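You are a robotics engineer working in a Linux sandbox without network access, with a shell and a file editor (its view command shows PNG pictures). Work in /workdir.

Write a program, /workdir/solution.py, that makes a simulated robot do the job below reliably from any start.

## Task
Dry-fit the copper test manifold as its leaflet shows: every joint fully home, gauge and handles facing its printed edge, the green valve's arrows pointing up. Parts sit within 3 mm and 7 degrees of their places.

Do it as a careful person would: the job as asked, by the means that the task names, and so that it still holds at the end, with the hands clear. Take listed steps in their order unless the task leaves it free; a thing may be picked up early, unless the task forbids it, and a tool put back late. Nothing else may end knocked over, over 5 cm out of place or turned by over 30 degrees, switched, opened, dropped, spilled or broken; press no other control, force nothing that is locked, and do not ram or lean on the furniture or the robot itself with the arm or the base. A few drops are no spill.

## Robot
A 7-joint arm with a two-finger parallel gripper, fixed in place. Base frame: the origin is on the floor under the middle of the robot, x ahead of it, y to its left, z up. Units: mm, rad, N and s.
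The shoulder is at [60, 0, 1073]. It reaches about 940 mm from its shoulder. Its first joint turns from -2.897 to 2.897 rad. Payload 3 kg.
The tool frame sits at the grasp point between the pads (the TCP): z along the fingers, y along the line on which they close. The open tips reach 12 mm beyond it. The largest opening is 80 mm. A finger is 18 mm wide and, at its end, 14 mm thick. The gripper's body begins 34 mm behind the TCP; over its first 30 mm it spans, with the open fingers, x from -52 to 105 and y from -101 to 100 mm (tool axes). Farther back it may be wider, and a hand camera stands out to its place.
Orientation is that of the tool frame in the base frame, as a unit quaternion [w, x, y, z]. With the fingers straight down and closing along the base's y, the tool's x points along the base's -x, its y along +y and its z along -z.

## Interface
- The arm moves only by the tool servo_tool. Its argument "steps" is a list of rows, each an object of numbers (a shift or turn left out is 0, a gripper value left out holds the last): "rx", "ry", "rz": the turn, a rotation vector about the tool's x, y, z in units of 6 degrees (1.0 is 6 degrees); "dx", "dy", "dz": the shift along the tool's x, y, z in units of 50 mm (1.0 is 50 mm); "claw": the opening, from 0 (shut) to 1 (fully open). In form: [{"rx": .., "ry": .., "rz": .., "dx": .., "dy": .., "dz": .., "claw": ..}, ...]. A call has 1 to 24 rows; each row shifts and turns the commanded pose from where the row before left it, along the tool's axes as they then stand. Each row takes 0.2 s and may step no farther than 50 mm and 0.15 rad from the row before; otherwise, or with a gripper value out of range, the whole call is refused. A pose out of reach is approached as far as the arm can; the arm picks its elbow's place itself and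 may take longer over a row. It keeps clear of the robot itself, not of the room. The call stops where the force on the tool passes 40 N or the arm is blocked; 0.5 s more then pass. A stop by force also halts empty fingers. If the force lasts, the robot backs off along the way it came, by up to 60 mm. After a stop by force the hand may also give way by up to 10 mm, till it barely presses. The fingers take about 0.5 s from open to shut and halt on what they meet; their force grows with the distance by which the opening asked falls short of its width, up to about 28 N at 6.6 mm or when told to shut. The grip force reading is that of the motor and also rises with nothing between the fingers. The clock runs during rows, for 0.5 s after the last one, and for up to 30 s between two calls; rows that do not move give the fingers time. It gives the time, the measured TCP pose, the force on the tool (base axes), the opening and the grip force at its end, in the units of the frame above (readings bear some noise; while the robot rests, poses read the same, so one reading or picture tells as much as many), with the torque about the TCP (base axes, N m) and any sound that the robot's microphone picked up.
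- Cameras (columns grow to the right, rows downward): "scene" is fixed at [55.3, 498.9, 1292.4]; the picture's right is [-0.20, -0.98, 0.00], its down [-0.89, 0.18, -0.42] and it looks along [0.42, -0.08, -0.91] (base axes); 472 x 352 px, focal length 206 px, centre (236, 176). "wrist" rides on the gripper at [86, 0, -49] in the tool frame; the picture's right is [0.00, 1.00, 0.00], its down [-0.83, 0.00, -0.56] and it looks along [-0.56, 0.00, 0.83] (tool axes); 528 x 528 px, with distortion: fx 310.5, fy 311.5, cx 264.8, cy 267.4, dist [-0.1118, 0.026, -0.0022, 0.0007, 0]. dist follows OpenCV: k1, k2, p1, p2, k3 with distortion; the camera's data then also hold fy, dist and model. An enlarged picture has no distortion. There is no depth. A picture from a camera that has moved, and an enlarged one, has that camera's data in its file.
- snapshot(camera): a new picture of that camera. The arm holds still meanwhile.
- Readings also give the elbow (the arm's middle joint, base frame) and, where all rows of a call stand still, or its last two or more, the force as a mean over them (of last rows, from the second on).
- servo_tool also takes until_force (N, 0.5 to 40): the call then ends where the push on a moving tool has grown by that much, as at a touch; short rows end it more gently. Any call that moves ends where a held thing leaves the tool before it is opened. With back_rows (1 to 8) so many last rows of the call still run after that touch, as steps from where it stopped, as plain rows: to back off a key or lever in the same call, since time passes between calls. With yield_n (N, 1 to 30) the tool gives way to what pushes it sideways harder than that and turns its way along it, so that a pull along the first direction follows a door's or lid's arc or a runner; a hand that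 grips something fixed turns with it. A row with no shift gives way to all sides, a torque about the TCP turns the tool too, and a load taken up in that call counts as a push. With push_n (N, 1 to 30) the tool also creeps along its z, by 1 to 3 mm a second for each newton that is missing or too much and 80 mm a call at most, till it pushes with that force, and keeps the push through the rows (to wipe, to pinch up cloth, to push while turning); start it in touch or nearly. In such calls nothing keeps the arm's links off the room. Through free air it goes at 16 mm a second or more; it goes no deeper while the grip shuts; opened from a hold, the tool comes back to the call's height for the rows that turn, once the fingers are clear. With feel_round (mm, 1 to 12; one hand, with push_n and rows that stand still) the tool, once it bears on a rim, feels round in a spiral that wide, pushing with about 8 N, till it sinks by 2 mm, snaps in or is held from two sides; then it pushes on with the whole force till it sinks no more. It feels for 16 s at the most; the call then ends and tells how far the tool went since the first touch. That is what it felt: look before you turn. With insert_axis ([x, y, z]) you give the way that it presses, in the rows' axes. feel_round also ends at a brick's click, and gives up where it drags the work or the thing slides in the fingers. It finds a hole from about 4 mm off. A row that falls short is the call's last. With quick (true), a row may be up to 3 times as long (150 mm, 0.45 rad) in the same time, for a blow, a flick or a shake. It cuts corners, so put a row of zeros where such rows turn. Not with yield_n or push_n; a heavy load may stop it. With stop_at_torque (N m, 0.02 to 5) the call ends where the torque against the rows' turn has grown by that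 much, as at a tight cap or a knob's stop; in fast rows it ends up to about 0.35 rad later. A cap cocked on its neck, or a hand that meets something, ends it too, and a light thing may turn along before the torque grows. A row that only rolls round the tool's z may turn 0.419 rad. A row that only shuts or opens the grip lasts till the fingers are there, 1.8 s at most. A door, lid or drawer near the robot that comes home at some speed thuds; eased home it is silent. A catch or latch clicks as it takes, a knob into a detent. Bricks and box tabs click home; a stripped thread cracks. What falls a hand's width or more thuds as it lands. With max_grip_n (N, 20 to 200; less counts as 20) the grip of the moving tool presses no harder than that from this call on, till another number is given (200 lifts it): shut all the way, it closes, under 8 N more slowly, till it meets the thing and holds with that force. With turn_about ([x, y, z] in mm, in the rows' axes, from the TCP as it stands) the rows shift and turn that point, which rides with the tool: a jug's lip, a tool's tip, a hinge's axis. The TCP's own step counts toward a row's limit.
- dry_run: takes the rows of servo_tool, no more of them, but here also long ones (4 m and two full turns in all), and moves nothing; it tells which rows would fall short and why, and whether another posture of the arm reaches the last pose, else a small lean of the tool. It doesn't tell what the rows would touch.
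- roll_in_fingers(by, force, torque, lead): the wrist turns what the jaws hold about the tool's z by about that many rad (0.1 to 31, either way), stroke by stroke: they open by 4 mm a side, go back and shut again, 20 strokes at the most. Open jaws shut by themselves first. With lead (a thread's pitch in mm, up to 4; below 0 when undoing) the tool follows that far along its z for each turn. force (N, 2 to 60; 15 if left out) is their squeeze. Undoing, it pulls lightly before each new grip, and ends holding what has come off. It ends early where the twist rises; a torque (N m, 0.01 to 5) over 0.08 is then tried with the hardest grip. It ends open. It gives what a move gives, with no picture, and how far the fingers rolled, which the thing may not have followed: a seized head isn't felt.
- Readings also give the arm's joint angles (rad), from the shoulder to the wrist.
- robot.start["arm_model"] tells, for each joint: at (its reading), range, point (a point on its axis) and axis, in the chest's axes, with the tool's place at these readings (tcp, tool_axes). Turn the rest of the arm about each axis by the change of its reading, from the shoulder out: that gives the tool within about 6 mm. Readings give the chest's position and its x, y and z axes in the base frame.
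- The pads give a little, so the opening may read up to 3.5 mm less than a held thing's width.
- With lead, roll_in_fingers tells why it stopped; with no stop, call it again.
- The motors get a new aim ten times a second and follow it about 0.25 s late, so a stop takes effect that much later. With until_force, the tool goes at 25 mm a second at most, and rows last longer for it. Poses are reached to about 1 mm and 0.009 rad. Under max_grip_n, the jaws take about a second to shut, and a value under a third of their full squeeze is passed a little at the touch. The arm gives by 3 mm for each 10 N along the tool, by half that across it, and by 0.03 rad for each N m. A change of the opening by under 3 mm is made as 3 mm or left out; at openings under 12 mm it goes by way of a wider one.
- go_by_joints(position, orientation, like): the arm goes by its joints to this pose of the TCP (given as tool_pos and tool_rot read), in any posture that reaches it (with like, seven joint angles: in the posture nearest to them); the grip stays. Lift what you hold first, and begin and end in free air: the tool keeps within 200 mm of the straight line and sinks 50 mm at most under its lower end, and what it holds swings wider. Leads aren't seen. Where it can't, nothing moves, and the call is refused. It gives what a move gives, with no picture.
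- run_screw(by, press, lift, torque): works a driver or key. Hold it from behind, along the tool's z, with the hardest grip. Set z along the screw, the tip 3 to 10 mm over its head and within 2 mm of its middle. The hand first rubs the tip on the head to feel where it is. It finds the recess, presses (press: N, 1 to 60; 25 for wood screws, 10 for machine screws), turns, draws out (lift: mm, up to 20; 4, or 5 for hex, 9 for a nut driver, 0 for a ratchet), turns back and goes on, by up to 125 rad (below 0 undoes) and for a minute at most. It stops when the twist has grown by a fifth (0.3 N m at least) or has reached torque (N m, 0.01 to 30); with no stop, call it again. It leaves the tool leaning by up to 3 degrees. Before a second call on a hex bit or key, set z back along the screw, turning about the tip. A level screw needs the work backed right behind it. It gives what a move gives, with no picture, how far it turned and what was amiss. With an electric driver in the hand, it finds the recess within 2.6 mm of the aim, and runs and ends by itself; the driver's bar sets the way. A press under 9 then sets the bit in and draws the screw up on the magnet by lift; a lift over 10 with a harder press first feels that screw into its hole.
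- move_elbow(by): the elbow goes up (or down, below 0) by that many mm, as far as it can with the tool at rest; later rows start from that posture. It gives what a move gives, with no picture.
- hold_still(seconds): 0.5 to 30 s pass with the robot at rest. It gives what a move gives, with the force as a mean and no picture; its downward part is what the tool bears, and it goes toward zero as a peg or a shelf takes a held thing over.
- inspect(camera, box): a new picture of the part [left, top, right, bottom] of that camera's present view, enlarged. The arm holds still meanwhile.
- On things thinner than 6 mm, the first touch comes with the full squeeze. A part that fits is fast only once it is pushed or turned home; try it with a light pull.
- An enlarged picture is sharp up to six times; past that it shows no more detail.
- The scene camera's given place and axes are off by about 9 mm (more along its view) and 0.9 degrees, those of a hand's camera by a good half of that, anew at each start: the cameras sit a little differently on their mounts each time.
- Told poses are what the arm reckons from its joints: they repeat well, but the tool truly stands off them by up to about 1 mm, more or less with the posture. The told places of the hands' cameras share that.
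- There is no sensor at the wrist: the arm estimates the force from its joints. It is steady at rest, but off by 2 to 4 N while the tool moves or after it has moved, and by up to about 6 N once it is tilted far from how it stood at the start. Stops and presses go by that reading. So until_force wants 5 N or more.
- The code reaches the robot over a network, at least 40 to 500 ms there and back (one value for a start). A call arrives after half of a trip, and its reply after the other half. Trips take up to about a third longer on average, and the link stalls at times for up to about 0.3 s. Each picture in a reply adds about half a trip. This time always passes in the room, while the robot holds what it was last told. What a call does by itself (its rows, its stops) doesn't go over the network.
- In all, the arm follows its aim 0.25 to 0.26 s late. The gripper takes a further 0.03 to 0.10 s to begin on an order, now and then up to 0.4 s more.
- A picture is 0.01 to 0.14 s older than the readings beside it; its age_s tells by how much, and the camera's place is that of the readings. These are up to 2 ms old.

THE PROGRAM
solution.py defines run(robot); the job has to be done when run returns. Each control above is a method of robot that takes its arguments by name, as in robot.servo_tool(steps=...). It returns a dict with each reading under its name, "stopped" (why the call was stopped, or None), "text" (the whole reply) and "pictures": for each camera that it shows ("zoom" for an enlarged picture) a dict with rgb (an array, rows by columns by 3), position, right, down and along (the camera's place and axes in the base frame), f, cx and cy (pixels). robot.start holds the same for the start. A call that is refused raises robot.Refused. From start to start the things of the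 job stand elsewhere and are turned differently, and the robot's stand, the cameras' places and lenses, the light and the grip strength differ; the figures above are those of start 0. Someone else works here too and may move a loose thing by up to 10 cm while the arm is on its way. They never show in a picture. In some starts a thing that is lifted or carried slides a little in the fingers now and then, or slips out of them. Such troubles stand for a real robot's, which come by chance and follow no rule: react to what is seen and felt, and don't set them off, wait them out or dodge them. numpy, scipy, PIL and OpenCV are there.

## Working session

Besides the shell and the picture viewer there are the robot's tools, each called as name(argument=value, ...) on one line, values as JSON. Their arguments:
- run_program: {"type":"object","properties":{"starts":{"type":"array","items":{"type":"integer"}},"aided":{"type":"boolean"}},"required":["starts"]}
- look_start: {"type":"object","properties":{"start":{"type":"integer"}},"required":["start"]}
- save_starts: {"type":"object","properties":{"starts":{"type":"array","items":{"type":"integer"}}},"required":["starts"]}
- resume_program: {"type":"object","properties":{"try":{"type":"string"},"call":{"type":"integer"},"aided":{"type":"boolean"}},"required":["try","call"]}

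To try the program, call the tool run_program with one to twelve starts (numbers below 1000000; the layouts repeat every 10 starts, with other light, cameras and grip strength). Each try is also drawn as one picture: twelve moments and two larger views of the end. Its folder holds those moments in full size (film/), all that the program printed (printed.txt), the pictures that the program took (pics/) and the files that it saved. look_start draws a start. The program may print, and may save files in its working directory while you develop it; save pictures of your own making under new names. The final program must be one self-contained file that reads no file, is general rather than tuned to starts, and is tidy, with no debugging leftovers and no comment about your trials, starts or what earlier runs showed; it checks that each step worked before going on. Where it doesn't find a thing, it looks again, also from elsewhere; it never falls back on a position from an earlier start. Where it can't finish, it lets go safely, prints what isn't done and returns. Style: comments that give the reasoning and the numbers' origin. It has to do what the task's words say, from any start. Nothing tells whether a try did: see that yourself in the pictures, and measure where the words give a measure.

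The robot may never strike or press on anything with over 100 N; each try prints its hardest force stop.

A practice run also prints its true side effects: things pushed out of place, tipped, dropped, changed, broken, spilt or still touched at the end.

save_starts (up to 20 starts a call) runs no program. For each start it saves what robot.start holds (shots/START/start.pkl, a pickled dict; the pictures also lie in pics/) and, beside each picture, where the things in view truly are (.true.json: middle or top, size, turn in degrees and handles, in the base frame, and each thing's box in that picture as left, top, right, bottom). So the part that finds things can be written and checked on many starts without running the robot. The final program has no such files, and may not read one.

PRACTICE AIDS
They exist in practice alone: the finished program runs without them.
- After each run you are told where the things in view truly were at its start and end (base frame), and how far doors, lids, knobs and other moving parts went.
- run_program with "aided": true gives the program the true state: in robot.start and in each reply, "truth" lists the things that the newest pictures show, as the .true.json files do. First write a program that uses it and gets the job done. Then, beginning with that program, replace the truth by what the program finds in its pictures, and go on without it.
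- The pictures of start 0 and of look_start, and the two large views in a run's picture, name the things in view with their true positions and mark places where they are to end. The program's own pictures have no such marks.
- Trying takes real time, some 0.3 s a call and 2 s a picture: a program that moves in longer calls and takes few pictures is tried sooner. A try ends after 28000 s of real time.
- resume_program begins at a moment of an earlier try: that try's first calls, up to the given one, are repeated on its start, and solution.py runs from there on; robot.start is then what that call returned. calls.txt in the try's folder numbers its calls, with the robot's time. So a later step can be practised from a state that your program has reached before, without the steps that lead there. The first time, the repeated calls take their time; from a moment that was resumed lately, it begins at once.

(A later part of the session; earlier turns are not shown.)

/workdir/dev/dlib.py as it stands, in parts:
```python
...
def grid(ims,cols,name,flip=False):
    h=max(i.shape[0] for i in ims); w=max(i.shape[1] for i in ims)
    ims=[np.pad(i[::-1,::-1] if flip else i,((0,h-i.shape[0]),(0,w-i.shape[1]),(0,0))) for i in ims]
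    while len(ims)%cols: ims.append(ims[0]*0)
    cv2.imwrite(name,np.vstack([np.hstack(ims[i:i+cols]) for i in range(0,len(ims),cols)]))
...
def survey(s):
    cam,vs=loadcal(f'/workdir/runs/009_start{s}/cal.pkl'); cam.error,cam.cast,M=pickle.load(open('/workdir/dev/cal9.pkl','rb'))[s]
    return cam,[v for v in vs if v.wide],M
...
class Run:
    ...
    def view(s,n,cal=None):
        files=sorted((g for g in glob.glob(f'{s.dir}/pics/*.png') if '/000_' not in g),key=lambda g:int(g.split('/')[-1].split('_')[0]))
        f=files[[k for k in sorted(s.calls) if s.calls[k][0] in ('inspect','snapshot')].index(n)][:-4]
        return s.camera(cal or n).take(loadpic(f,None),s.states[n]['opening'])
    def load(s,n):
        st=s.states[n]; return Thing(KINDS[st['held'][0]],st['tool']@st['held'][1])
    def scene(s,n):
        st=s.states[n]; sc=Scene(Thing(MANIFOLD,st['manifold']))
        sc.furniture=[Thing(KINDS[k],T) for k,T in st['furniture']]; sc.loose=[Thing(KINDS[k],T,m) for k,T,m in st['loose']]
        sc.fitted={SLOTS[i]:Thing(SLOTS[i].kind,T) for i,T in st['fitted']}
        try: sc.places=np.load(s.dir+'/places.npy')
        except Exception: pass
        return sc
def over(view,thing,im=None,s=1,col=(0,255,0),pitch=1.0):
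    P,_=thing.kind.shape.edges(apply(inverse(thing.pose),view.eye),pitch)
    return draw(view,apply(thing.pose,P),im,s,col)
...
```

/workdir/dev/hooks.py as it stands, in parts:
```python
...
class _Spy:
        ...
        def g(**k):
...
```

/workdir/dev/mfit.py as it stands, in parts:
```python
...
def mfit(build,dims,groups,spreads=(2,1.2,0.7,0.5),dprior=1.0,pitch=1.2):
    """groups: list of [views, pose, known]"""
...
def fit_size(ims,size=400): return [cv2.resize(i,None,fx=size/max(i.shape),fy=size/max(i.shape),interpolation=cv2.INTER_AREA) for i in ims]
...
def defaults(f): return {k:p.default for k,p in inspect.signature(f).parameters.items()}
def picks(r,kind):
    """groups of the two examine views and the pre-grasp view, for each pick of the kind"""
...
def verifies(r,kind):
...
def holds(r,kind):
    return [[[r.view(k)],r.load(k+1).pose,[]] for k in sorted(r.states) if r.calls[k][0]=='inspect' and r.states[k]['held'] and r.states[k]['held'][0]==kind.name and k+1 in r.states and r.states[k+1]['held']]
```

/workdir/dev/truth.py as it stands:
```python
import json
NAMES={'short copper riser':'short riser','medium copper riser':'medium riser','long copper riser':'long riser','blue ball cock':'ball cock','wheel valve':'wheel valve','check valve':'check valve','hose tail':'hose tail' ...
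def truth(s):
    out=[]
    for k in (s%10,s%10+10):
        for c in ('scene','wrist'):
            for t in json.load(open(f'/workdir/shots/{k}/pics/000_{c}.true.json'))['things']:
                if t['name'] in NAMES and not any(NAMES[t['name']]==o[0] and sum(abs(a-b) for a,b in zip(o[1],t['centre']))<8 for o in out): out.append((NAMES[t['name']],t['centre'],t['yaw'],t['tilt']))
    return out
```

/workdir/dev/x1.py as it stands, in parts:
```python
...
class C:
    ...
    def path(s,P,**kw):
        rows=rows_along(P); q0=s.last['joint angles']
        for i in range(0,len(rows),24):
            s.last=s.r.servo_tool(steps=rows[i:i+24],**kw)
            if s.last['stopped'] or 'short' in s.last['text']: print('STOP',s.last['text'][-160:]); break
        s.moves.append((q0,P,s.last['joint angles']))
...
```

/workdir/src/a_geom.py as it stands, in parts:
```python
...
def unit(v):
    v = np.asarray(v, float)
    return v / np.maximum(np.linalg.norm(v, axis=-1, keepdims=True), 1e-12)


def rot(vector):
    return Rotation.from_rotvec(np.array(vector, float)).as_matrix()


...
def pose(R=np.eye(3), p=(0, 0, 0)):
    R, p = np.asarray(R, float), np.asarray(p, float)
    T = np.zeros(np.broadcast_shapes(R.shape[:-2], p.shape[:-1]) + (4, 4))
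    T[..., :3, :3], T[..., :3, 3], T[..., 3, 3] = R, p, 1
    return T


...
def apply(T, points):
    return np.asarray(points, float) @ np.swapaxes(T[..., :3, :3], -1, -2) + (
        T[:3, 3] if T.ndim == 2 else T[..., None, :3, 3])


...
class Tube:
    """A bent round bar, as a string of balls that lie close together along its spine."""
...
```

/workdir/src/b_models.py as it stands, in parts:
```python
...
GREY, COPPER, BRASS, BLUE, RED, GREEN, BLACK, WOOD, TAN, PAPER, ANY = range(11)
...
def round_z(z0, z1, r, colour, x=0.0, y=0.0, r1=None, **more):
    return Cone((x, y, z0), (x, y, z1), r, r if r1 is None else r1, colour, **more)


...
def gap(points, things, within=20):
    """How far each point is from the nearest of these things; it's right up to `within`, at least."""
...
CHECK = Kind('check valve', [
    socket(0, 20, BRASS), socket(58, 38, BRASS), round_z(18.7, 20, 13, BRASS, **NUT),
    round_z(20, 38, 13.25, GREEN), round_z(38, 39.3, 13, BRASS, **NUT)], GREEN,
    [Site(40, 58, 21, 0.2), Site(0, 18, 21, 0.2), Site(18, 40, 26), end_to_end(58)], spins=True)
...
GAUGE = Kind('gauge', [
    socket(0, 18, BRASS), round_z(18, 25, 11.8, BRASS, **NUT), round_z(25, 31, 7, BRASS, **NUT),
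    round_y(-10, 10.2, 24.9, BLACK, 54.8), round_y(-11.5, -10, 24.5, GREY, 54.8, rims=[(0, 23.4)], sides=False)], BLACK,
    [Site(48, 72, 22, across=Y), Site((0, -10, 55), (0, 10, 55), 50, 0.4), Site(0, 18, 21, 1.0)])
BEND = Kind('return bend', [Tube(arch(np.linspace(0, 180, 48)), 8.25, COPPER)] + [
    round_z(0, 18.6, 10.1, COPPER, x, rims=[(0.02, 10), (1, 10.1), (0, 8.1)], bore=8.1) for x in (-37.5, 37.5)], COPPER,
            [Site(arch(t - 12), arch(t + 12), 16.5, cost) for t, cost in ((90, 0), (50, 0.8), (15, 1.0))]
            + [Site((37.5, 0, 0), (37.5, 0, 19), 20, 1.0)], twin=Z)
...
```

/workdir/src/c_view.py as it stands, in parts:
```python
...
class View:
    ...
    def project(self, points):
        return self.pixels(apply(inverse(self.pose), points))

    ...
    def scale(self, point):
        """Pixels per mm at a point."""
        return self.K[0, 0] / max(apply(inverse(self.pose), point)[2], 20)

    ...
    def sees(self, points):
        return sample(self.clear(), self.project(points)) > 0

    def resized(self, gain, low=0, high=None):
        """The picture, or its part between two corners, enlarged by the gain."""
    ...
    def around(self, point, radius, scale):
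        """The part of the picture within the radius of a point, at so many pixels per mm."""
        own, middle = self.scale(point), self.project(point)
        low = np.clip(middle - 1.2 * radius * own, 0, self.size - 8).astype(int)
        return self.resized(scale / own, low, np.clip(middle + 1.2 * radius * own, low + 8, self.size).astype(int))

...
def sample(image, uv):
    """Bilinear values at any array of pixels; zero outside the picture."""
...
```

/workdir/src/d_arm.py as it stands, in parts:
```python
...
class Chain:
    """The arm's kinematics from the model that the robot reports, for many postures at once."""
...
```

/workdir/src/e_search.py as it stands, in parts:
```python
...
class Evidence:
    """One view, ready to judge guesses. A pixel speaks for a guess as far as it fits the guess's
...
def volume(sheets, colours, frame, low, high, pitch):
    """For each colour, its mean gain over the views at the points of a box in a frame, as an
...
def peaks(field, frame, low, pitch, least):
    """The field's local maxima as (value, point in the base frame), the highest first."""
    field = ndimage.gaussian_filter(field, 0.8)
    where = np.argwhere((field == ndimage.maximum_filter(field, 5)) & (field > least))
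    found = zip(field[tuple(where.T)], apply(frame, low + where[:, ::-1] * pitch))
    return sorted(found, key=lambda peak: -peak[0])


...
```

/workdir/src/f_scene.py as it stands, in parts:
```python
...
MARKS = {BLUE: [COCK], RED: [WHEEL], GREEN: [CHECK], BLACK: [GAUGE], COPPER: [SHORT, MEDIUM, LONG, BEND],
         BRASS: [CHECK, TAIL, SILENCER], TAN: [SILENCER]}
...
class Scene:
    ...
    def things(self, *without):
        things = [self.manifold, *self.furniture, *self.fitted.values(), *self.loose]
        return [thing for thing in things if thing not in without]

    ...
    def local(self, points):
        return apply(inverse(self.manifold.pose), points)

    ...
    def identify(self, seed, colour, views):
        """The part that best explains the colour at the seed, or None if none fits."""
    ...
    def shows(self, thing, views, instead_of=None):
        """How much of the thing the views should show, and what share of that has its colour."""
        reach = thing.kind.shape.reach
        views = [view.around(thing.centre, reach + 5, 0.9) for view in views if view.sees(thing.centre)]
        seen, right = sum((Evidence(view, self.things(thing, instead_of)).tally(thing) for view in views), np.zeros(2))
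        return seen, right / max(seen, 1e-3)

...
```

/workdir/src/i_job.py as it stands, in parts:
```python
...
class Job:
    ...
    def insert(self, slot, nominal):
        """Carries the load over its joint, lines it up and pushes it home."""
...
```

```bash
cd /workdir; cat > dev/v.py <<'E'
import sys; sys.path.insert(0,'/workdir/dev')
from dlib import *
r=Run('011_start13'); ch=Chain(r.start); print(ch.low,ch.high)
for n in range(431,446): st=r.states[n]; print(n,r.calls[n][0],np.array(st['q']),st['tool'][:3,3],st['tool'][:3,2])
r=Run('011_start15')
for n in range(444,452): st=r.states[n]; print(n,r.calls[n],np.array(st['q']),st['tool'][:3,3],st['tool'][:3,2])
E
python dev/v.py; sed -n '/^\[433 /,/^\[466 /p' runs/011_start13/log.txt | cut -c1-200;  sed -n '/^\[446 /,/^\[481 /p' runs/011_start15/log.txt | cut -c1-200
```

```text
[-2.86 -1.73 -2.86  0.1  -2.86 -0.58 -3.65] [2.86 1.73 2.86 3.04 2.86 3.12 2.08]
431 servo_tool [ 0.97  1.17  0.18  1.01 -0.43  1.41 -0.47] [427.6 577.6 749.3] [ 0.04 -0.47 -0.88]
432 servo_tool [ 0.97  1.17  0.18  1.01 -0.43  1.41 -0.47] [427.6 577.6 749.1] [ 0.04 -0.47 -0.88]
433 servo_tool [ 0.97  1.11  0.18  1.05 -0.42  1.43 -0.47] [427.5 577.5 776.1] [ 0.04 -0.47 -0.88]
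434 servo_tool [ 1.05  0.98  0.17  0.5  -0.41  2.08 -0.67] [ 425.5  577.2 1085.8] [ 0.04 -0.47 -0.88]
435 inspect [ 1.05  1.06  0.21  1.15 -0.62  1.29 -0.76] [388.8 623.4 784.8] [ 0.27 -0.38 -0.88]
436 servo_tool [ 1.05  1.06  0.21  1.15 -0.62  1.29 -0.76] [388.8 623.4 784.8] [ 0.27 -0.38 -0.88]
437 servo_tool [ 1.06  1.11  0.21  1.12 -0.63  1.28 -0.76] [386.9 623.8 760.1] [ 0.27 -0.39 -0.88]
438 servo_tool [ 1.06  1.14  0.2   1.1  -0.63  1.27 -0.76] [388.2 623.9 748.9] [ 0.27 -0.39 -0.88]
439 servo_tool [ 1.06  1.14  0.2   1.1  -0.63  1.27 -0.76] [388.2 622.9 748.8] [ 0.27 -0.39 -0.88]
440 servo_tool [ 1.1   1.11  0.22  1.   -0.6   1.41 -0.79] [368.8 650.6 810.4] [ 0.27 -0.39 -0.88]
441 servo_tool [ 1.1   1.11  0.22  1.   -0.6   1.41 -0.79] [369.  650.6 810.5] [ 0.27 -0.39 -0.88]
442 inspect [ 0.59  0.64  0.46  1.73 -0.29  0.82 -0.97] [421.4 570.2 886.6] [-0.03  0.06 -1.  ]
443 servo_tool [ 0.59  0.64  0.46  1.73 -0.29  0.82 -0.97] [421.4 570.2 886.6] [-0.03  0.06 -1.  ]
444 inspect [ 1.33  0.57 -0.1   1.84 -0.38  0.66  1.52] [298.3 619.  868.3] [ 0.3   0.01 -0.96]
445 servo_tool [ 1.33  0.57 -0.1   1.84 -0.38  0.66  1.52] [298.3 619.  868.3] [ 0.3   0.01 -0.96]
444 ('servo_tool', {}) [ 1.81  1.03 -0.35  1.41  0.43  0.78  1.99] [ 87.2 716.8 745. ] [ 0.01  0.01 -1.  ]
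445 ('servo_tool', {}) [ 1.84  0.98 -0.39  1.44  0.44  0.81  1.98] [ 86.7 715.9 772.9] [ 0.01  0.   -1.  ]
446 ('go_by_joints', {'position': [410.760051982471, 441.741008141599, 1119.8513597081405], 'orientation': [np.float64(-0.1845769924800718), np.float64(0.6830752285105597), np.float64(0.18366091742225032), np.float64(0.6823549175127821)], 'like': [1.0053101063406973, -0.1896018084959407, 0.0022341522894391347, 2.5073929838291, -2.486627992062685, 0.8617472474971002, -0.46139150529870204]}) [ 1.9   0.53 -0.51  1.27  0.24  1.4   2.08] [  85.2  699.8 1120.1] [ 0.01  0.   -1.  ]
447 ('servo_tool', {}) [ 1.9   0.53 -0.51  1.27  0.24  1.4   2.08] [  85.2  699.8 1120.1] [ 0.01  0.   -1.  ]
448 ('servo_tool', {}) [ 1.68  0.54 -0.02  1.7   0.    0.9  -0.73] [  2.1 671.1 920.7] [ 0.01  0.   -1.  ]
449 ('inspect', {'camera': 'wrist', 'box': [178, 322, 365, 509]}) [ 1.42  0.79  0.34  1.75 -0.41  0.67 -2.57] [-53.2 645.  779. ] [ 0.01  0.   -1.  ]
450 ('servo_tool', {}) [ 1.42  0.79  0.34  1.75 -0.41  0.67 -2.57] [-53.2 645.  779. ] [ 0.01  0.   -1.  ]
451 ('servo_tool', {'until_force': 5}) [ 1.43  0.84  0.33  1.72 -0.42  0.65 -2.56] [-52.  646.3 754.7] [ 0.01 -0.01 -1.  ]
[433 553s]   reply None 
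[433 553s] MISHAP the arm fell short of a pose
[435 556s] load [-0.37  0.01  0.44] [-0.04 -0.43  0.17] 0.86 0.86
[435 556s]     T:[-0.3  0.2  0.4] yaw - tilt 84/84
[437 558s] put [ 0.6   0.48 -1.29]
[444 564s] examine hose tail [-450. -219.   10.] ((hose tail [-450. -220.   11.] 0.82 (((hose  494 0.82) (hose  371 0.29)) 2.00 0.86) T:[ 0.8  0.1 -0.5] yaw - tilt 85/84))
[444 565s] move True 4.10 11.00 [36. -0. 34.] lean (28 56)
[446 567s] pick [-0.33  0.18  0.17] 0.74 0.75 1.00 0.89 T:[ 1.1 -0.1 -0.7] yaw - tilt 85/84
[450 570s] grip 9.60 11.00 [-0.45 -0.48  0.93]
[455 577s] load [0.05 0.03 0.65] [-0.03 -0.48  0.02] 0.98 0.98
[455 577s]     T:[ 0.5 -0.2 -0.9] yaw - tilt 0/1
[455 577s] joint [-0.44  0.29] 0.79 [-75.5   -3.17]
[457 579s] load [-0.    0.02  0.11] [-0.01 -0.2  -0.01] 0.98 0.98
[457 579s]     T:[ 0.5 -0.4 -0.4] yaw - tilt 1/0
[457 579s] joint [-0.28  0.78] 0.77 [-75.96  -3.03]
[460 582s] touch 8.86 (-2.10 1.00 -3.60)
[461 585s] push 0.13 (-1.60 1.40 12.90) [2.66 0.9 ]
[468 592s]    options (122.82 137.20) (0.65 0.67)
[468 592s] verify the hose tail over socket 2 [-4.49 -1.99  0.62] [ 4.38 -2.76] 0.00 0.67 0.84 T:[ 0.4 -1.1 -0.4] yaw - tilt 2/5 T:[-2.8  1.5  0.1] yaw - tilt 2/0
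[468 592s] ===== the short riser over socket 3 885.70
[474 598s] examine short riser [-128. -229.   26.] ((short riser [-128. -229.   25.] 0.84 (((short 534 0.84)) 2.00 0.85) T:[ 0.1  0.6 -0. ] yaw - tilt 0/0))
[474 598s] move True 0.07 16.00 [-0. -0. 44.] lean (0 0)
[477 602s] pick [0.11 0.21 0.28] 0.83 0.84 1.00 0.86 T:[-0.   0.4 -0.3] yaw - tilt 0/0
[481 604s] grip 15.10 16.00 [-0.38 -0.27  0.08]
[486 611s] load [-0.2  -0.04  0.21] [-0.1  -0.36 -0.01] 0.89 0.89
[486 611s]     T:[-0.4 -0.   0.2] yaw - tilt 1/0
[486 611s] joint [0.3  0.27] 0.77 [-0.59  0.29]
[488 612s] load [ 0.04 -0.05 -0.01] [-0.09 -0.02 -0.01] 0.91 0.91
[488 612s]     T:[-0.7  0.4  0.1] yaw - tilt 1/0
[488 612s] joint [0.5  0.27] 0.82 [-0.6  0.5]
[491 616s] touch -0.17 (-0.50 0.60 5.00)
[498 621s]    options (276.46 314.85) (0.85 0.88)
[498 621s] verify the short riser over socket 3 [-0.24 -0.17 -0.  ] [ 0.09 -0.17] 0.00 0.88 0.88 T:[0.5 0.3 0.1] yaw - tilt 0/0 T:[0.2 0.5 0.1] yaw - tilt 0/0
[498 621s] ===== the silencer over socket 5 938.90
[502 625s] examine silencer [ -81. -140.   25.] ((silencer [ -81. -140.   26.] 0.91 (((silen 530 0.91) (silen -101 0.36)) 2.00 0.86) T:[ 0.6  0.5 -1. ] yaw - tilt 0/1))
[502 625s] move True 0.74 24.00 [-0. -0. 24.] lean (1 0)
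[505 627s] pick [ 0.01 -0.02 -0.06] 0.88 0.85 1.00 0.89 T:[ 0.6  0.5 -1. ] yaw - tilt 0/0
[509 630s] grip 23.50 24.00 [ 0.19 -0.12 -0.03]
[514 636s] load [-0.24 -0.02  0.4 ] [-0.01 -0.01  0.  ] 0.99 0.99
[514 636s]     T:[-0.5  0.4  0.2] yaw - tilt 0/0
[514 636s] joint [-0.92 -0.17] 0.77 [149.92  -1.9 ]
[516 638s] load [-0.08 -0.01  0.18] [-0.02 -0.05  0.  ] 0.99 0.99
[516 638s]     T:[ 0.1 -0.1  0.1] yaw - tilt 0/0
[516 638s] joint [-0.87 -0.18] 0.84 [149.92  -1.85]
[519 641s] touch -0.13 (-0.60 1.00 2.20)
[527 647s]    options (594.83 615.06) (0.91 0.91)
[527 647s] verify the silencer over socket 5 [-0.01 -1.55  0.07] [-0.06 -0.95] 0.00 0.91 0.87 T:[ 0.3  0.4 -0.2] yaw - tilt 1/1 T:[-1.7  0.5 -0.1] yaw - tilt 1/0
[527 647s] ===== the gauge over socket 1 986.80
[532 651s] examine gauge [202.  67.  39.] ((gauge [202.  67.  40.] 0.57 (((gauge 927 0.43) (gauge 745 0.59)) 2.00 0.68) T:[ 0.7  0.6 -0.2] yaw 0.5 tilt 0/1))
[532 651s] move True 0.70 50.00 [-6. -0. 55.] lean (11 11)
[536 654s] pick [0.18 0.27 0.  ] 0.57 0.61 1.00 0.82 T:[ 0.5  0.4 -0.2] yaw 0.5 tilt 0/1
[540 657s] grip 49.00 50.00 [ 0.8   0.22 -0.04]
[545 664s] load [-2.18 -0.04  0.41] [ 0.11  1.93 -0.35] 0.81 0.81
[545 664s]     T:[ 1.7 -0.3  0.1] yaw 0.7 tilt 1/2
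[545 664s] joint [-0.34 -0.55] 0.81 [-149.34   -2.76]
[547 666s] load [-0.4   0.05  0.15] [ 0.1   0.34 -0.22] 0.78 0.78
[547 666s]     T:[1.8 0.2 0.6] yaw -0.2 tilt 1/1
[547 666s] joint [-0.28 -0.82] 0.80 [-149.08   -2.69]
[550 669s] touch -0.03 (1.00 2.20 5.30)
[557 675s]    options (1118.16 1113.76) (0.80 0.80)
[557 675s] verify the gauge over socket 1 [ 0.35 -2.02  0.29] [ 0.03 -1.7 ] 1.48 0.80 0.81 T:[0.3 0.8 0. ] yaw -1.4 tilt 1/2 T:[-2.9  0.5  0.3] yaw 0.0 tilt 1/0
[557 675s] ===== the return bend over socket 3 and 4 1039.00
[562 682s] examine return bend [  10. -219.   32.] ((return bend [  11. -219.   32.] 0.87 (((retur 2641 0.87) (retur -374 0.08)) 2.00 0.94) T:[0.2 0.9 1.1] yaw 0.0 tilt 0/0))
[562 682s] move True 0.37 16.50 [-9. -0. 56.] lean (12 11)
[564 684s] pick [ 0.08  0.37 -0.09] 0.79 0.94 1.00 0.86 T:[0.2 0.5 1.2] yaw -179.7 tilt 0/1
[568 687s] grip 15.90 16.50 [-0.25  0.23 -0.96]
[573 693s] load [-0.03 -0.13 -0.03] [-0.37 -0.26 -0.32] 0.98 0.98
[573 693s]     T:[-0.4 -0.5  1.7] yaw 179.8 tilt 1/0
[573 693s] joint [0. 0.] 0.00 [-0.17 -0.29]
[573 693s] joint [-0.2   0.29] 0.79 [74.26 -0.44]
[575 695s] load [-0.03 -0.05 -0.05] [-0.    0.15  0.08] 0.96 0.96
[575 695s]     T:[0.4 0.3 1.5] yaw 179.8 tilt 1/0
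[575 695s] joint [0. 0.] 0.00 [-0.17 -0.29]
[575 695s] joint [-0.25  0.37] 0.90 [74.09 -0.6 ]
[578 698s] touch -1.23 (-0.30 0.30 3.70)
[585 704s]    options (1485.80 1491.05) (0.80 0.80)
[585 704s] verify the return bend over socket 3 and 4 [-0.24 -0.59 -1.15] [0.02 0.52] 0.00 0.80 0.92 T:[0.5 0.7 1.3] yaw -179.6 tilt 0/1 T:[0.2 1.  0.2] yaw 0.0 tilt 0/0
[585 704s] ===== inspection 1091.10
[589 708s]    options (593.55 593.70) (0.83 0.83)
[589 708s] verify the ball cock over socket 1 [ 0.11 -0.15 -0.26] [-0.06 -1.11] 0.04 0.83 0.82 T:[-0.2  0.5  0.6] yaw 0.0 tilt 1/1 T:[-0.9  0.4  0.1] yaw 0.0 tilt 1/0
[595 713s]    options (647.12 648.44) (0.87 0.87)
[595 713s] verify the ball cock over socket 5 [ 0.08 -0.03  0.16] [-0.27 -0.99] -0.36 0.87 0.96 T:[-0.2  0.3  0.1] yaw 0.4 tilt 1/1 T:[-0.7  0.4  0.1] yaw 0.0 tilt 1/0
[599 716s]    options (731.40 726.95) (0.69 0.69)
[599 716s] verify the wheel valve over socket 2 [-0.06 -0.74  0.38] [-0.58 -2.35] 0.70 0.69 0.65 T:[ 1.   0.4 -0.2] yaw 0.3 tilt 2/2 T:[-0.9  0.4 -0.9] yaw 1.0 tilt 2/0
[603 720s]    options (144.46 125.83) (0.74 0.74)
[603 720s] verify the hose tail over socket 2 [-4.93 -2.2   0.58] [ 4.79 -2.32] 0.00 0.74 0.82 T:[ 0.4 -1.4 -0.3] yaw - tilt 2/5 T:[-2.8  1.5  0.1] yaw - tilt 2/0
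[607 724s]    options (489.40 526.40) (0.77 0.77)
[607 724s] verify the silencer over socket 5 [-0.48 -1.1  -0.33] [-0.17 -1.09] 0.00 0.77 0.90 T:[-0.1 -0.1  0.2] yaw - tilt 1/1 T:[-1.7  0.5 -0.1] yaw - tilt 1/0
[611 727s]    options (477.18 475.42) (0.90 0.90)
[611 727s] verify the gauge over socket 1 [ 0.27 -2.05 -0.41] [-0.1  -1.04] -0.17 0.90 0.69 T:[-0.1  0.7  0.7] yaw 0.2 tilt 1/1 T:[-2.9  0.5  0.3] yaw 0.0 tilt 1/0
[616 731s]    options (1598.52 1607.70) (0.82 0.82)
[616 731s] verify the return bend over socket 3 and 4 [ 0.03  0.14 -0.92] [0.02 0.06] 0.00 0.82 0.93 T:[0.1 1.  1.1] yaw -179.7 tilt 0/0 T:[0.2 1.  0.2] yaw 0.0 tilt 0/0
[446 577s] MISHAP the robot refused a move (it found no way there; nothing moved)
[449 585s] load [-1.25 -0.01 -0.19] [ 0.01  0.16 -0.39] 0.83 0.91
[449 585s]     T:[0.7 1.  0.5] yaw - tilt 89/90
[451 587s] put [ 0.42  0.03 -0.89]
[458 592s] examine short riser [-460. -210.    7.] ((short riser [-460. -209.    6.] 0.69 (((short 489 0.69)) 2.00 0.78) T:[0.  0.1 2.2] yaw - tilt 90/90))
[458 593s] move True 7.47 16.00 [-48.  -0.   8.] lean (0 90)
[460 595s] pick [-0.32  0.24  0.58] 0.68 0.81 1.00 0.89 T:[ 0.3 -0.1  1.7] yaw - tilt 90/88
[464 597s] grip 14.60 16.00 [ 0.35  0.09 -0.68]
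[469 605s] load [-0.43 -0.05 -0.81] [ 0.04 -1.04  0.49] 0.73 0.73
[469 605s]     T:[0.5 0.2 0.3] yaw - tilt 2/1
[469 605s] joint [0.22 0.06] 0.52 [0.39 0.38]
[471 607s] load [-0.24  0.04  0.22] [-0.03 -0.17  0.05] 0.75 0.75
[471 607s]     T:[-0.6 -0.4  1.8] yaw - tilt 0/0
[471 607s] joint [-0.57  0.06] 0.71 [-0.17 -0.18]
[474 610s] touch -1.05 (0.70 -0.60 0.40)
[483 618s]    options (294.56 310.12) (0.86 0.87)
[483 618s] verify the short riser over socket 3 [ 0.42  0.08 -0.17] [-0.35 -0.49] 0.00 0.87 0.87 T:[-0.3 -0.3  0.3] yaw - tilt 0/1 T:[-0.2 -0.6  0.1] yaw - tilt 0/0
[483 618s] ===== the silencer over socket 5 956.50
[488 624s] examine silencer [ 170. -220.   25.] ((silencer [ 170. -219.   25.] 0.87 (((silen 555 0.87) (silen 48 0.38)) 2.00 0.86) T:[-0.5  0.4  0.1] yaw - tilt 0/0))
[488 624s] move True 0.92 24.00 [ 5. -0. 23.] lean (11 11)
[490 626s] pick [-0.35  0.13 -0.09] 0.80 0.87 1.00 0.87 T:[-0.1  0.2  0.2] yaw - tilt 0/0
[494 629s] grip 20.70 24.00 [-0.25  0.1   0.56]
[499 637s] load [-0.58 -0.08 -0.48] [-0.32  6.47  0.36] 0.82 0.94
[499 637s]     T:[-0.3 -1.   0.4] yaw - tilt 0/7
[499 637s] joint [0.02 0.17] 0.89 [150.27  -1.59]
[501 639s] load [-0.24 -0.04  0.04] [ 0.1  -0.29 -0.13] 0.93 0.93
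[501 639s]     T:[-0.2 -0.9  0.3] yaw - tilt 7/0
[501 639s] joint [0.04 0.22] 0.88 [150.26  -1.54]
[504 642s] touch 18.95 (-0.30 -1.10 0.00)
[505 662s] round 18.85 [4.6  1.78] None
[507 664s] load [ 0.06 -0.02 -0.04] [-0.04 -0.27  0.05] 0.89 0.89
[507 664s]     T:[-0.8 -0.9  0.3] yaw - tilt 6/0
[507 664s] joint [-0.33  0.36] 0.90 [149.88  -1.71]
[509 665s] load [-0.01  0.    0.01] [ 0.08 -0.17 -0.1 ] 0.93 0.93
[509 665s]     T:[ 0.1 -1.  -0.1] yaw - tilt 6/0
[509 665s] joint [-0.06  0.99] 0.88 [149.62  -1.07]
[512 668s] touch 18.87 (-0.60 0.40 -0.40)
[513 686s] round 14.07 [3.68 1.44] None
[515 688s] load [ 0.06 -0.   -0.02] [ 0.03 -0.16 -0.04] 0.95 0.95
[515 688s]     T:[-0.1 -0.2  0.5] yaw - tilt 6/0
[515 688s] joint [1.99 0.59] 0.38 [151.36   0.11]
[518 691s] touch 17.67 (0.50 -0.50 -0.10)
[519 698s] round 0.17 [-1.88 -3.78] stopped in row 2: it sank and bears again, or is held from two sides; the commanded pose is now the measured one
[526 703s]    options (623.08 649.35) (0.89 0.89)
[526 703s] verify the silencer over socket 5 [-0.27 -1.35 -0.37] [-0.31 -1.  ] 0.00 0.89 0.91 T:[-0.8 -0.6  0.3] yaw - tilt 1/1 T:[-2.3 -1.6 -0.1] yaw - tilt 1/0
[526 703s] ===== the gauge over socket 1 1059.30
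[530 708s] examine gauge [304. 124.  39.] ((gauge [304. 124.  39.] 0.71 (((gauge 1051 0.71) (gauge 744 0.64)) 2.00 0.82) T:[ 0.  -0.5  1.2] yaw 1.2 tilt 0/0))
[530 709s] move True 0.00 22.00 [-0. -0. 66.] lean (0 0)
[533 712s] pick [-0.16  0.01 -0.25] 0.66 0.71 1.00 0.85 T:[ 0.2 -0.5  1.5] yaw -0.2 tilt 0/1
[537 715s] grip 21.80 22.00 [-0.31 -0.1   0.62]
[542 723s] load [-0.04 -0.23 -1.32] [ 0.02 -0.08 -0.61] 0.88 0.88
[542 723s]     T:[-0.6 -0.4 -0.3] yaw -0.6 tilt 0/0
[542 723s] joint [-0.18  0.49] 0.87 [-150.4    -1.08]
[544 725s] load [-0.06 -0.05  0.  ] [-0.04  0.02  0.05] 0.84 0.84
[544 725s]     T:[-0.3  0.2 -0.1] yaw -0.9 tilt 0/0
[544 725s] joint [-0.32  0.61] 0.74 [-150.58   -1.1 ]
[547 729s] touch -0.24 (1.40 -2.20 4.20)
[554 734s]    options (809.99 804.73) (0.81 0.81)
[554 734s] verify the gauge over socket 1 [-0.46 -1.04 -0.46] [-1.01 -0.7 ] -0.13 0.81 0.78 T:[-0.2 -0.4  0.8] yaw -0.9 tilt 1/1 T:[-2.1 -0.6  0.3] yaw -1.0 tilt 1/0
[554 734s] ===== the return bend over socket 3 and 4 1114.50
[558 739s] examine return bend [-110. -139.   32.] ((return bend [-110. -139.   32.] 0.83 (((retur 2407 0.83) (retur -648 0.14)) 2.00 0.92) T:[ 0.1 -0.1  1.4] yaw -0.5 tilt 0/0))
[558 739s] move True 0.19 16.50 [-2. -0. 57.] lean (0 0)
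[561 742s] pick [-0.03 -0.14 -0.06] 0.83 0.90 1.00 0.92 T:[0.1 0.  1.4] yaw -0.5 tilt 0/1
[565 744s] grip 16.00 16.50 [ 0.2   0.44 -0.54]
[569 749s] load [-0.29 -0.08 -0.22] [ 0.11  0.22 -0.04] 0.93 0.93
[569 749s]     T:[-0.3 -0.4  2. ] yaw -0.1 tilt 1/0
[569 749s] joint [0. 0.] 0.00 [ 0.17 -0.27]
[569 750s] joint [-0.49  0.67] 0.80 [74.64  0.4 ]
[571 751s] load [-0.06 -0.03 -0.03] [0.03 0.13 0.07] 0.95 0.95
[571 751s]     T:[ 0.3 -0.7  1.7] yaw -0.5 tilt 1/0
[571 751s] joint [0. 0.] 0.00 [ 0.17 -0.27]
[571 751s] joint [-0.69  0.79] 0.82 [74.38  0.43]
[574 755s] touch -1.30 (-0.60 -1.10 3.20)
[582 761s]    options (1635.73 1633.99) (0.83 0.83)
[582 761s] verify the return bend over socket 3 and 4 [-0.1  -0.07 -1.47] [-0.08 -0.04] 0.00 0.83 0.94 T:[ 0.4 -0.1  1.7] yaw -0.2 tilt 0/0 T:[ 0.2 -0.1  0.2] yaw 180.0 tilt 0/0
[582 761s] ===== inspection 1166.30
[586 764s]    options (541.23 538.36) (0.87 0.86)
[586 764s] verify the ball cock over socket 1 [ 0.16  0.16 -0.27] [-0.46 -0.94] 1.15 0.87 0.89 T:[-0.6  0.   0.6] yaw -0.2 tilt 1/1 T:[-0.8 -0.3  0.1] yaw 1.0 tilt 1/0
[590 768s]    options (576.16 575.15) (0.84 0.84)
[590 768s] verify the ball cock over socket 5 [ 0.01 -0.05 -0.37] [-0.38 -1.03] 0.33 0.84 0.92 T:[-0.5  0.1  0.7] yaw -0.3 tilt 1/1 T:[-1.  -0.2  0.1] yaw -0.0 tilt 1/0
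[596 772s]    options (809.88 777.20) (0.70 0.68)
[596 772s] verify the wheel valve over socket 2 [ 0.11 -0.53 -0.1 ] [-0.02 -2.22] -0.21 0.70 0.58 T:[-0.1  0.5  0.2] yaw 0.2 tilt 2/2 T:[-1.3 -0.7 -0.9] yaw -0.0 tilt 2/0
[600 775s]    options (190.80 193.33) (0.84 0.80)
[600 776s] verify the hose tail over socket 2 [ 0.7  -2.69 -0.34] [-0.82 -1.41] 0.00 0.84 0.84 T:[-0.1 -0.   0.5] yaw - tilt 2/2 T:[-2.2 -2.6  0.1] yaw - tilt 2/0
[606 780s]    options (624.14 661.93) (0.90 0.91)
[606 780s] verify the silencer over socket 5 [-0.07 -1.26 -0.47] [-0.33 -1.  ] 0.00 0.91 0.93 T:[-1.  -0.5  0.4] yaw - tilt 1/1 T:[-2.3 -1.6 -0.1] yaw - tilt 1/0
[610 784s]    options (958.57 887.15) (0.76 0.76)
[610 784s] verify the gauge over socket 1 [-0.79 -1.1  -0.29] [-0.45 -0.75] 0.46 0.76 0.79 T:[-0.2 -0.3  0.6] yaw -1.5 tilt 1/1 T:[-2.1 -0.6  0.3] yaw -1.0 tilt 1/0
[615 788s]    options (1609.41 1599.39) (0.80 0.80)
[615 788s] verify the return bend over socket 3 and 4 [-0.11 -0.15 -1.49] [-0.06  0.15] 0.00 0.80 0.93 T:[ 0.4 -0.1  1.7] yaw -0.2 tilt 0/0 T:[ 0.2 -0.1  0.2] yaw 180.0 tilt 0/0
```

```bash
cd /workdir; cat > dev/v.py <<'E'
import sys; sys.path.insert(0,'/workdir/dev')
from dlib import *
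ims=[]
r=Run('011_start15'); v=r.view(499); L=r.load(499); v=v.around(L.centre,34,5.5); ims.append(over(v,L,s=1,pitch=1.5))
r=Run('011_start13'); sc=r.scene(533); g=[t for t in sc.loose if t.kind is GAUGE][0]
for k in [k for k in range(526,537) if r.calls[k][0]=='inspect'][-3:]:
    v=r.view(k).around(g.centre,55,3.3); ims.append(over(v,g,s=1,pitch=2.5))
r=Run('011_start12'); sc=r.scene(317); g=[t for t in sc.loose if t.kind is CHECK][0]
for k in [k for k in range(317,321) if r.calls[k][0]=='inspect']:
    v=r.view(k).around(g.centre,55,3.3); ims.append(over(v,g,s=1,pitch=2.5))
grid(ims,3,'view/a.png')
E
python dev/v.py; cd runs; grep -h -A1 "\] load" 011_*/log.txt | grep -v "^--" | paste - - | python -c "
import sys,re
for l in sys.stdin:
    x=[float(a) for a in re.findall(r'-?\d+\.\d*',l.split('load')[1])[:6]]
    if max(map(abs,x[:3]))>1.4 or max(map(abs,x[3:]))>2: print(re.sub(r'\s+',' ',l)[:170])
"
```

```text
[65 151s] load [ 1.13 0.06 -0.49] [ 0.07 -2.33 0.06] 0.80 0.94 [65 151s] T:[ 0.4 -0.5 -0.5] yaw - tilt 1/2 
[545 664s] load [-2.18 -0.04 0.41] [ 0.11 1.93 -0.35] 0.81 0.81 [545 664s] T:[ 1.7 -0.3 0.1] yaw 0.7 tilt 1/2 
[631 821s] load [0.04 0.02 0.79] [ 0.2 -10.86 0.43] 0.45 0.74 [631 821s] T:[0.9 0.2 0.7] yaw 0.1 tilt 11/11 
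[633 824s] load [0.25 0.01 0.4 ] [ 0.07 -4.58 0.13] 0.66 0.83 [633 824s] T:[0.4 0.7 0.9] yaw 0.2 tilt 5/5 
[282 400s] load [-0.02 0.13 -0.42] [ 0.41 1.09 -2.57] 0.96 0.96 [282 400s] T:[0.1 0.3 1.3] yaw -179.5 tilt 0/0 
[304 423s] load [-0.03 -0.06 0.49] [-0. 2.74 -0.28] 0.87 0.87 [304 423s] T:[ 0.7 0.5 -0.3] yaw 0.1 tilt 3/3 
[499 637s] load [-0.58 -0.08 -0.48] [-0.32 6.47 0.36] 0.82 0.94 [499 637s] T:[-0.3 -1. 0.4] yaw - tilt 0/7 
```

View /workdir/view/a.png

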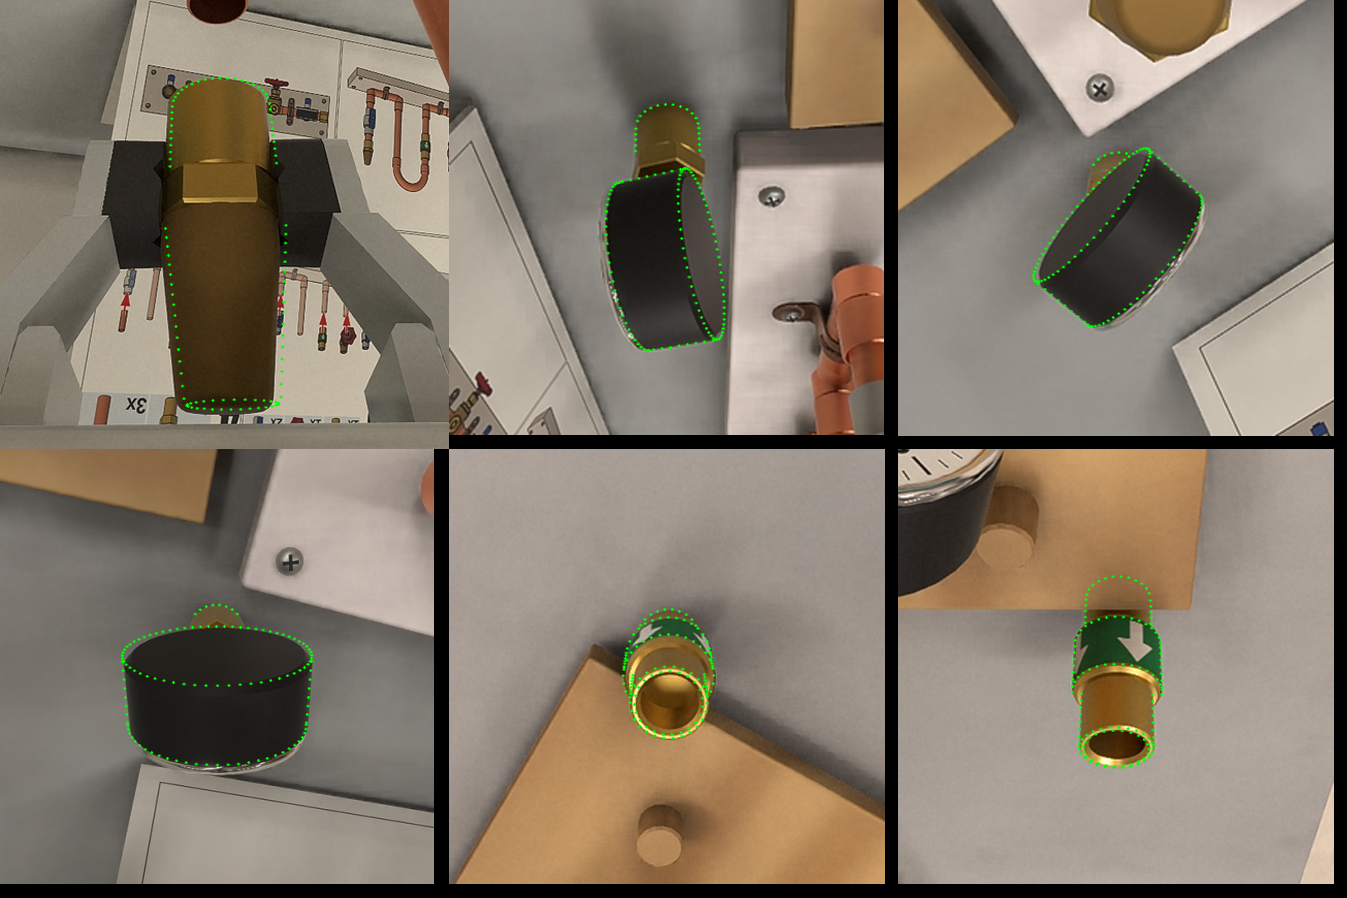

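```bash
cd /workdir; cat > dev/v.py <<'E'
import sys; sys.path.insert(0,'/workdir/dev')
from dlib import *
r=Run('011_start12'); sc=r.scene(317); g=[t for t in sc.loose if t.kind is CHECK][0]
views=[r.view(k) for k in range(317,321) if r.calls[k][0]=='inspect']
sc.loose.remove(g); middle=g.centre; size=(150, 150, 70 + 2 * g.kind.shape.reach)
frame=sc.manifold.pose
low, high = (sc.local(middle) + side * np.array(size) / 2 for side in (-1, 1)); low[2]=6
sheets = [Evidence(view.resized(min(0.6, 0.7 / view.scale(middle))), sc.things()) for view in views]
for colour, field in zip(MARKS, volume(sheets, list(MARKS), frame, low, high, 4)):
    print(colour,field.max(),[(round(float(v),2),sc.local(p).round(),gap(p,sc.things()).round()) for v,p in peaks(field, frame, low, 4, 0.05)[:4]])
print([(t.kind.name,sc.local(t.centre).round()) for t in sc.loose])
for i in range(3):
  t=sc.identify(middle+[8,0,0],GREEN,views); print(t and (t.merit,t.note))
print(sc.shows(g,views))
ims=[(np.dstack([s.fits[GREEN],s.fits[BRASS],s.fits[WOOD]])*255).astype(np.uint8) for s in sheets]
grid([cv2.resize(i,None,fx=3,fy=3) for i in ims],2,'view/a.png')
E
python dev/v.py
```

```text
3 0.0 []
4 0.0 []
5 0.0 []
6 0.13999999 []
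1 0.053034175 []
2 0.26 []
8 0.26 [(0.08, array([ 240., -158.,   10.]), np.float32(-3.0)), (0.08, array([ 228., -170.,   50.]), np.float32(0.0)), (0.07, array([ 224., -170.,    6.]), np.float32(-0.0)), (0.06, array([ 216., -178.,   38.]), np.float32(-0.0))]
[('gauge', array([ 337., -140.,   58.])), ('short riser', array([-280.,  126.,   25.])), ('short riser', array([-453.,   13.,   25.])), ('short riser', array([-384.,  -40.,   44.])), ('medium riser', array([-105.,  226.,   28.])), ('silencer', array([277., -21.,  44.])), ('hose tail', array([ 0., 29., 45.])), ('check valve', array([ 223., -179.,   29.])), ('hose tail', array([528.,  11.,  26.])), ('return bend', array([-151., -150.,   32.]))]
None
None
None
(np.float64(1.7545454545454544), np.float64(0.7239225713700211))
```

```bash
cd /workdir; cat > dev/v.py <<'E'
import sys; sys.path.insert(0,'/workdir/dev')
from dlib import *
from truth import truth
for s in range(10,20):
    cam,ws,M=survey(s)
    n,c,y,t=[o for o in truth(s) if o[0]=='gauge'][0]
    R=rot(Z*np.radians(y)); T=pose(R,np.array(c)-R@GAUGE.shape.centre)
    g=np.array([(x,0,z+54.8) for x in range(-14,15,4) for z in range(-14,15,4)],float)
    out={-11.5:[],10.3:[]}; b=[]
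    for v in ws:
        b.append(np.median(sample(v.rgb.max(2),v.project(apply(M,np.array([(x,-200,0) for x in range(-400,400,10)],float)))).astype(float)))
        for yy in out:
            P=apply(T,g+Y*yy); f=unit(v.eye-P.mean(0))@R[:,1]*np.sign(yy)
            if f>0.25 and v.sees(P).all(): out[yy].append(int(np.median(sample(v.rgb.max(2),v.project(P)))))
    print(s,'bench',max(b),'front',out[-11.5],'back',out[10.3])
E
python dev/v.py; cat dev/mfit.py
```

```text
10 bench 147.5 front [] back [24, 28, 29]
11 bench 177.5 front [] back [32, 34, 41, 43]
12 bench 176.5 front [193] back [59, 35, 29]
13 bench 180.0 front [] back [29, 30, 29, 36]
14 bench 171.5 front [] back [36, 37, 28]
15 bench 144.0 front [146, 133] back []
16 bench 148.5 front [] back [50, 35, 29, 42]
17 bench 175.0 front [] back [30, 40, 41]
18 bench 175.0 front [174, 188, 161] back [24]
19 bench 175.0 front [] back [30, 33, 47, 38]
from dlib import *
def mfit(build,dims,groups,spreads=(2,1.2,0.7,0.5),dprior=1.0,pitch=1.2):
    """groups: list of [views, pose, known]"""
    names=list(dims); nd=len(names); x0=np.array([dims[k] for k in names],float); x=x0.copy()
    G=len(groups); allv=[(g,v) for g,gr in enumerate(groups) for v in gr[0]]
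    poses=[gr[1].copy() for gr in groups]; offs=np.zeros((len(allv),3)); N=nd+6*G+3*len(allv)
    prep=[]
    sh=Shape(build(**dims))
    for g,v in allv:
        c=apply(poses[g],sh.centre); v=v.around(c,sh.reach+6,min(v.scale(c),6))
        depth=np.where(v.clear()>0,v.render(groups[g][2])[0],0); depth=cv2.erode(np.minimum(depth,1e4).astype(np.float32),np.ones((5,5),np.uint8))
        prep.append((g,v,depth,Sight(v,None,None)))
    for spread in spreads:
      for it in range(3):
        H=np.zeros((N,N)); b=np.zeros(N); H[:nd,:nd]=np.eye(nd)/dprior**2; b[:nd]=(x0-x)/dprior**2
        for g in range(G): H[nd+6*g:nd+6*g+6,nd+6*g:nd+6*g+6]=np.diag(1/np.array([3,3,3,.1,.1,.1])**2)
        sh=Shape(build(**dict(zip(names,x)))); shs=[Shape(build(**dict(zip(names,x+0.15*e)))) for e in np.eye(nd)]
        mets=[]
        for k,(g,v,depth,sight) in enumerate(prep):
            o=nd+6*G+3*k; H[o:o+3,o:o+3]+=np.eye(3)/0.3**2; b[o:o+3]-=offs[k]/0.3**2
            T=shifted(inverse(v.pose)@poses[g],offs[k]); eye=inverse(T)[:3,3]
            f=[s.edges(eye,pitch) for s in sh.solids]; idx=np.concatenate([np.full(len(a),i) for i,(a,_) in enumerate(f)]); P,Tn=(np.vstack(c) for c in zip(*f))
            aside=0.05*unit(np.cross(P-eye,Tn)); seen=~(sh.hides(eye,P+aside)&sh.hides(eye,P-aside))
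            L=apply(T,P); seen&=L[:,2]<sample(depth,v.pixels(L))+4
            P,Tn,idx=P[seen],Tn[seen],idx[seen]
            if len(P)<5: continue
            uv=v.pixels(apply(T,P)); al=unit(v.pixels(apply(T,P+0.2*Tn))-uv); n=np.column_stack([-al[:,1],al[:,0]])
            scale=v.K[0,0]/apply(T,P)[:,2].mean(); width=max(spread*scale,0.8)
            off,w=sight.nearest_edges(uv,n,width); mets.append(np.mean(w*(np.abs(off)<max(0.5*scale,1))))
            w=w/(1+(off/(0.7*width))**2)**2/max(0.6*scale,1.5)**2
            J=np.zeros((len(P),N))
            for i,s2 in enumerate(shs):
                for j,s in enumerate(s2.solids):
                    m=idx==j
                    if not m.any(): continue
                    Q=s.edges(eye,pitch)[0]
                    if len(Q)==0: continue
                    d,nn=cKDTree(Q).query(P[m]); J[m,i]=((v.pixels(apply(T,Q[nn]))-uv[m])*n[m]).sum(1)/0.15*(d<1)
            for i in range(6):
                d=np.zeros(6); d[i]=1e-3; J[:,nd+6*g+i]=((v.pixels(apply(T@nudge(d),P))-uv)*n).sum(1)/1e-3
            for i in range(3): J[:,o+i]=((v.pixels(apply(T,P)+1e-3*np.eye(3)[i])-uv)*n).sum(1)/1e-3
            H+=J.T@(J*w[:,None]); b+=J.T@(w*off)
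        C=np.linalg.inv(H); d=C@b; x+=d[:nd]
        for g in range(G): poses[g]=poses[g]@nudge(d[nd+6*g:nd+6*g+6])
        offs+=d[nd+6*G:].reshape(-1,3)
    print({k:(round(a,2),round(s,2)) for k,a,s in zip(names,x.tolist(),np.sqrt(np.diag(C)).tolist())}); print('met',np.array(mets),np.mean(mets))
    kind=Kind('x',build(**dict(zip(names,x))),ANY)
    return [over(v,Thing(kind,v.pose@shifted(inverse(v.pose)@poses[g],offs[k])),pitch=1.5) for k,(g,v,_,_) in enumerate(prep)],poses
def fit_size(ims,size=400): return [cv2.resize(i,None,fx=size/max(i.shape),fy=size/max(i.shape),interpolation=cv2.INTER_AREA) for i in ims]
import inspect
def defaults(f): return {k:p.default for k,p in inspect.signature(f).parameters.items()}
def picks(r,kind):
    """groups of the two examine views and the pre-grasp view, for each pick of the kind"""
    out=[]; ns=sorted(r.states); pc=[k for k in ns if r.calls[k][0]=='inspect']
    for n in ns[1:]:
        a,b=r.states[n-1],r.states[n]
        if a['held'] is None and b['held'] and b['held'][0]==kind.name:
            sc=r.scene(n-1); L=r.load(n); t=min(sc.loose,key=lambda t:np.linalg.norm(t.centre-L.centre))
            out.append([[r.view(k) for k in [k for k in pc if k<n][-3:]],L.pose,sc.things(t)])
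    return out
def verifies(r,kind):
    out=[]; ns=sorted(r.states); pc=[k for k in ns if r.calls[k][0]=='inspect']
    for n in ns[1:]:
        a,b=r.states[n-1],r.states[n]
        if 'fitted' in a and len(b['fitted'])>len(a['fitted']) and SLOTS[b['fitted'][-1][0]].kind is kind:
            ks=[k for k in pc if k>n][:2]
            if len(ks)<2 or ks[1]+1 not in r.states: continue
            sc=r.scene(ks[1]+1); t=sc.fitted[SLOTS[b['fitted'][-1][0]]]
            out.append([[r.view(k) for k in ks],t.pose,sc.things(t)])
    return out
def holds(r,kind):
    return [[[r.view(k)],r.load(k+1).pose,[]] for k in sorted(r.states) if r.calls[k][0]=='inspect' and r.states[k]['held'] and r.states[k]['held'][0]==kind.name and k+1 in r.states and r.states[k+1]['held']]
```

```bash
cd /workdir; cat > dev/v.py <<'E'
import sys; sys.path.insert(0,'/workdir/dev')
from mfit import *
def bend(zc=20.2,R=37.5,Rz=37.5,r=8.25,h=18.6,rs=10.1,X0=37.5):
    t=np.radians(np.linspace(0,180,48))
    return [Tube(np.stack([R*np.cos(t),0*t,zc+Rz*np.sin(t)],-1),r,COPPER)]+[round_z(0,h,rs,COPPER,x,rims=[(0.0,rs),(1,rs),(0,8.1)],bore=8.1) for x in (-X0,X0)]
G=[];kinds=[]
for nm in ('011_start13','011_start15'):
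    r=Run(nm); p=picks(r,BEND)[-2:]; v=verifies(r,BEND); h=holds(r,BEND)[-1:]; G+=p+v+h
ims,P=mfit(bend,defaults(bend),G,spreads=(2.5,1.5,0.8,0.5),dprior=2)
print([p[2,3].round(1) for p in P])
grid(fit_size(ims,330)[:12],4,'view/a.png')
E
python dev/v.py
```

```text
{'zc': (18.54, 0.28), 'R': (37.46, 0.08), 'Rz': (37.52, 0.29), 'r': (8.28, 0.02), 'h': (16.91, 0.11), 'rs': (10.09, 0.02), 'X0': (37.49, 0.04)}
met [0.88 0.92 0.94 0.92 0.92 0.95 0.8  0.86 0.95 0.8  0.8  0.9  0.8  0.87 0.9  0.83 0.86 0.92] 0.8792443
[np.float64(742.6), np.float64(730.5), np.float64(901.3), np.float64(933.3), np.float64(749.0), np.float64(730.1), np.float64(901.1), np.float64(934.0)]
```

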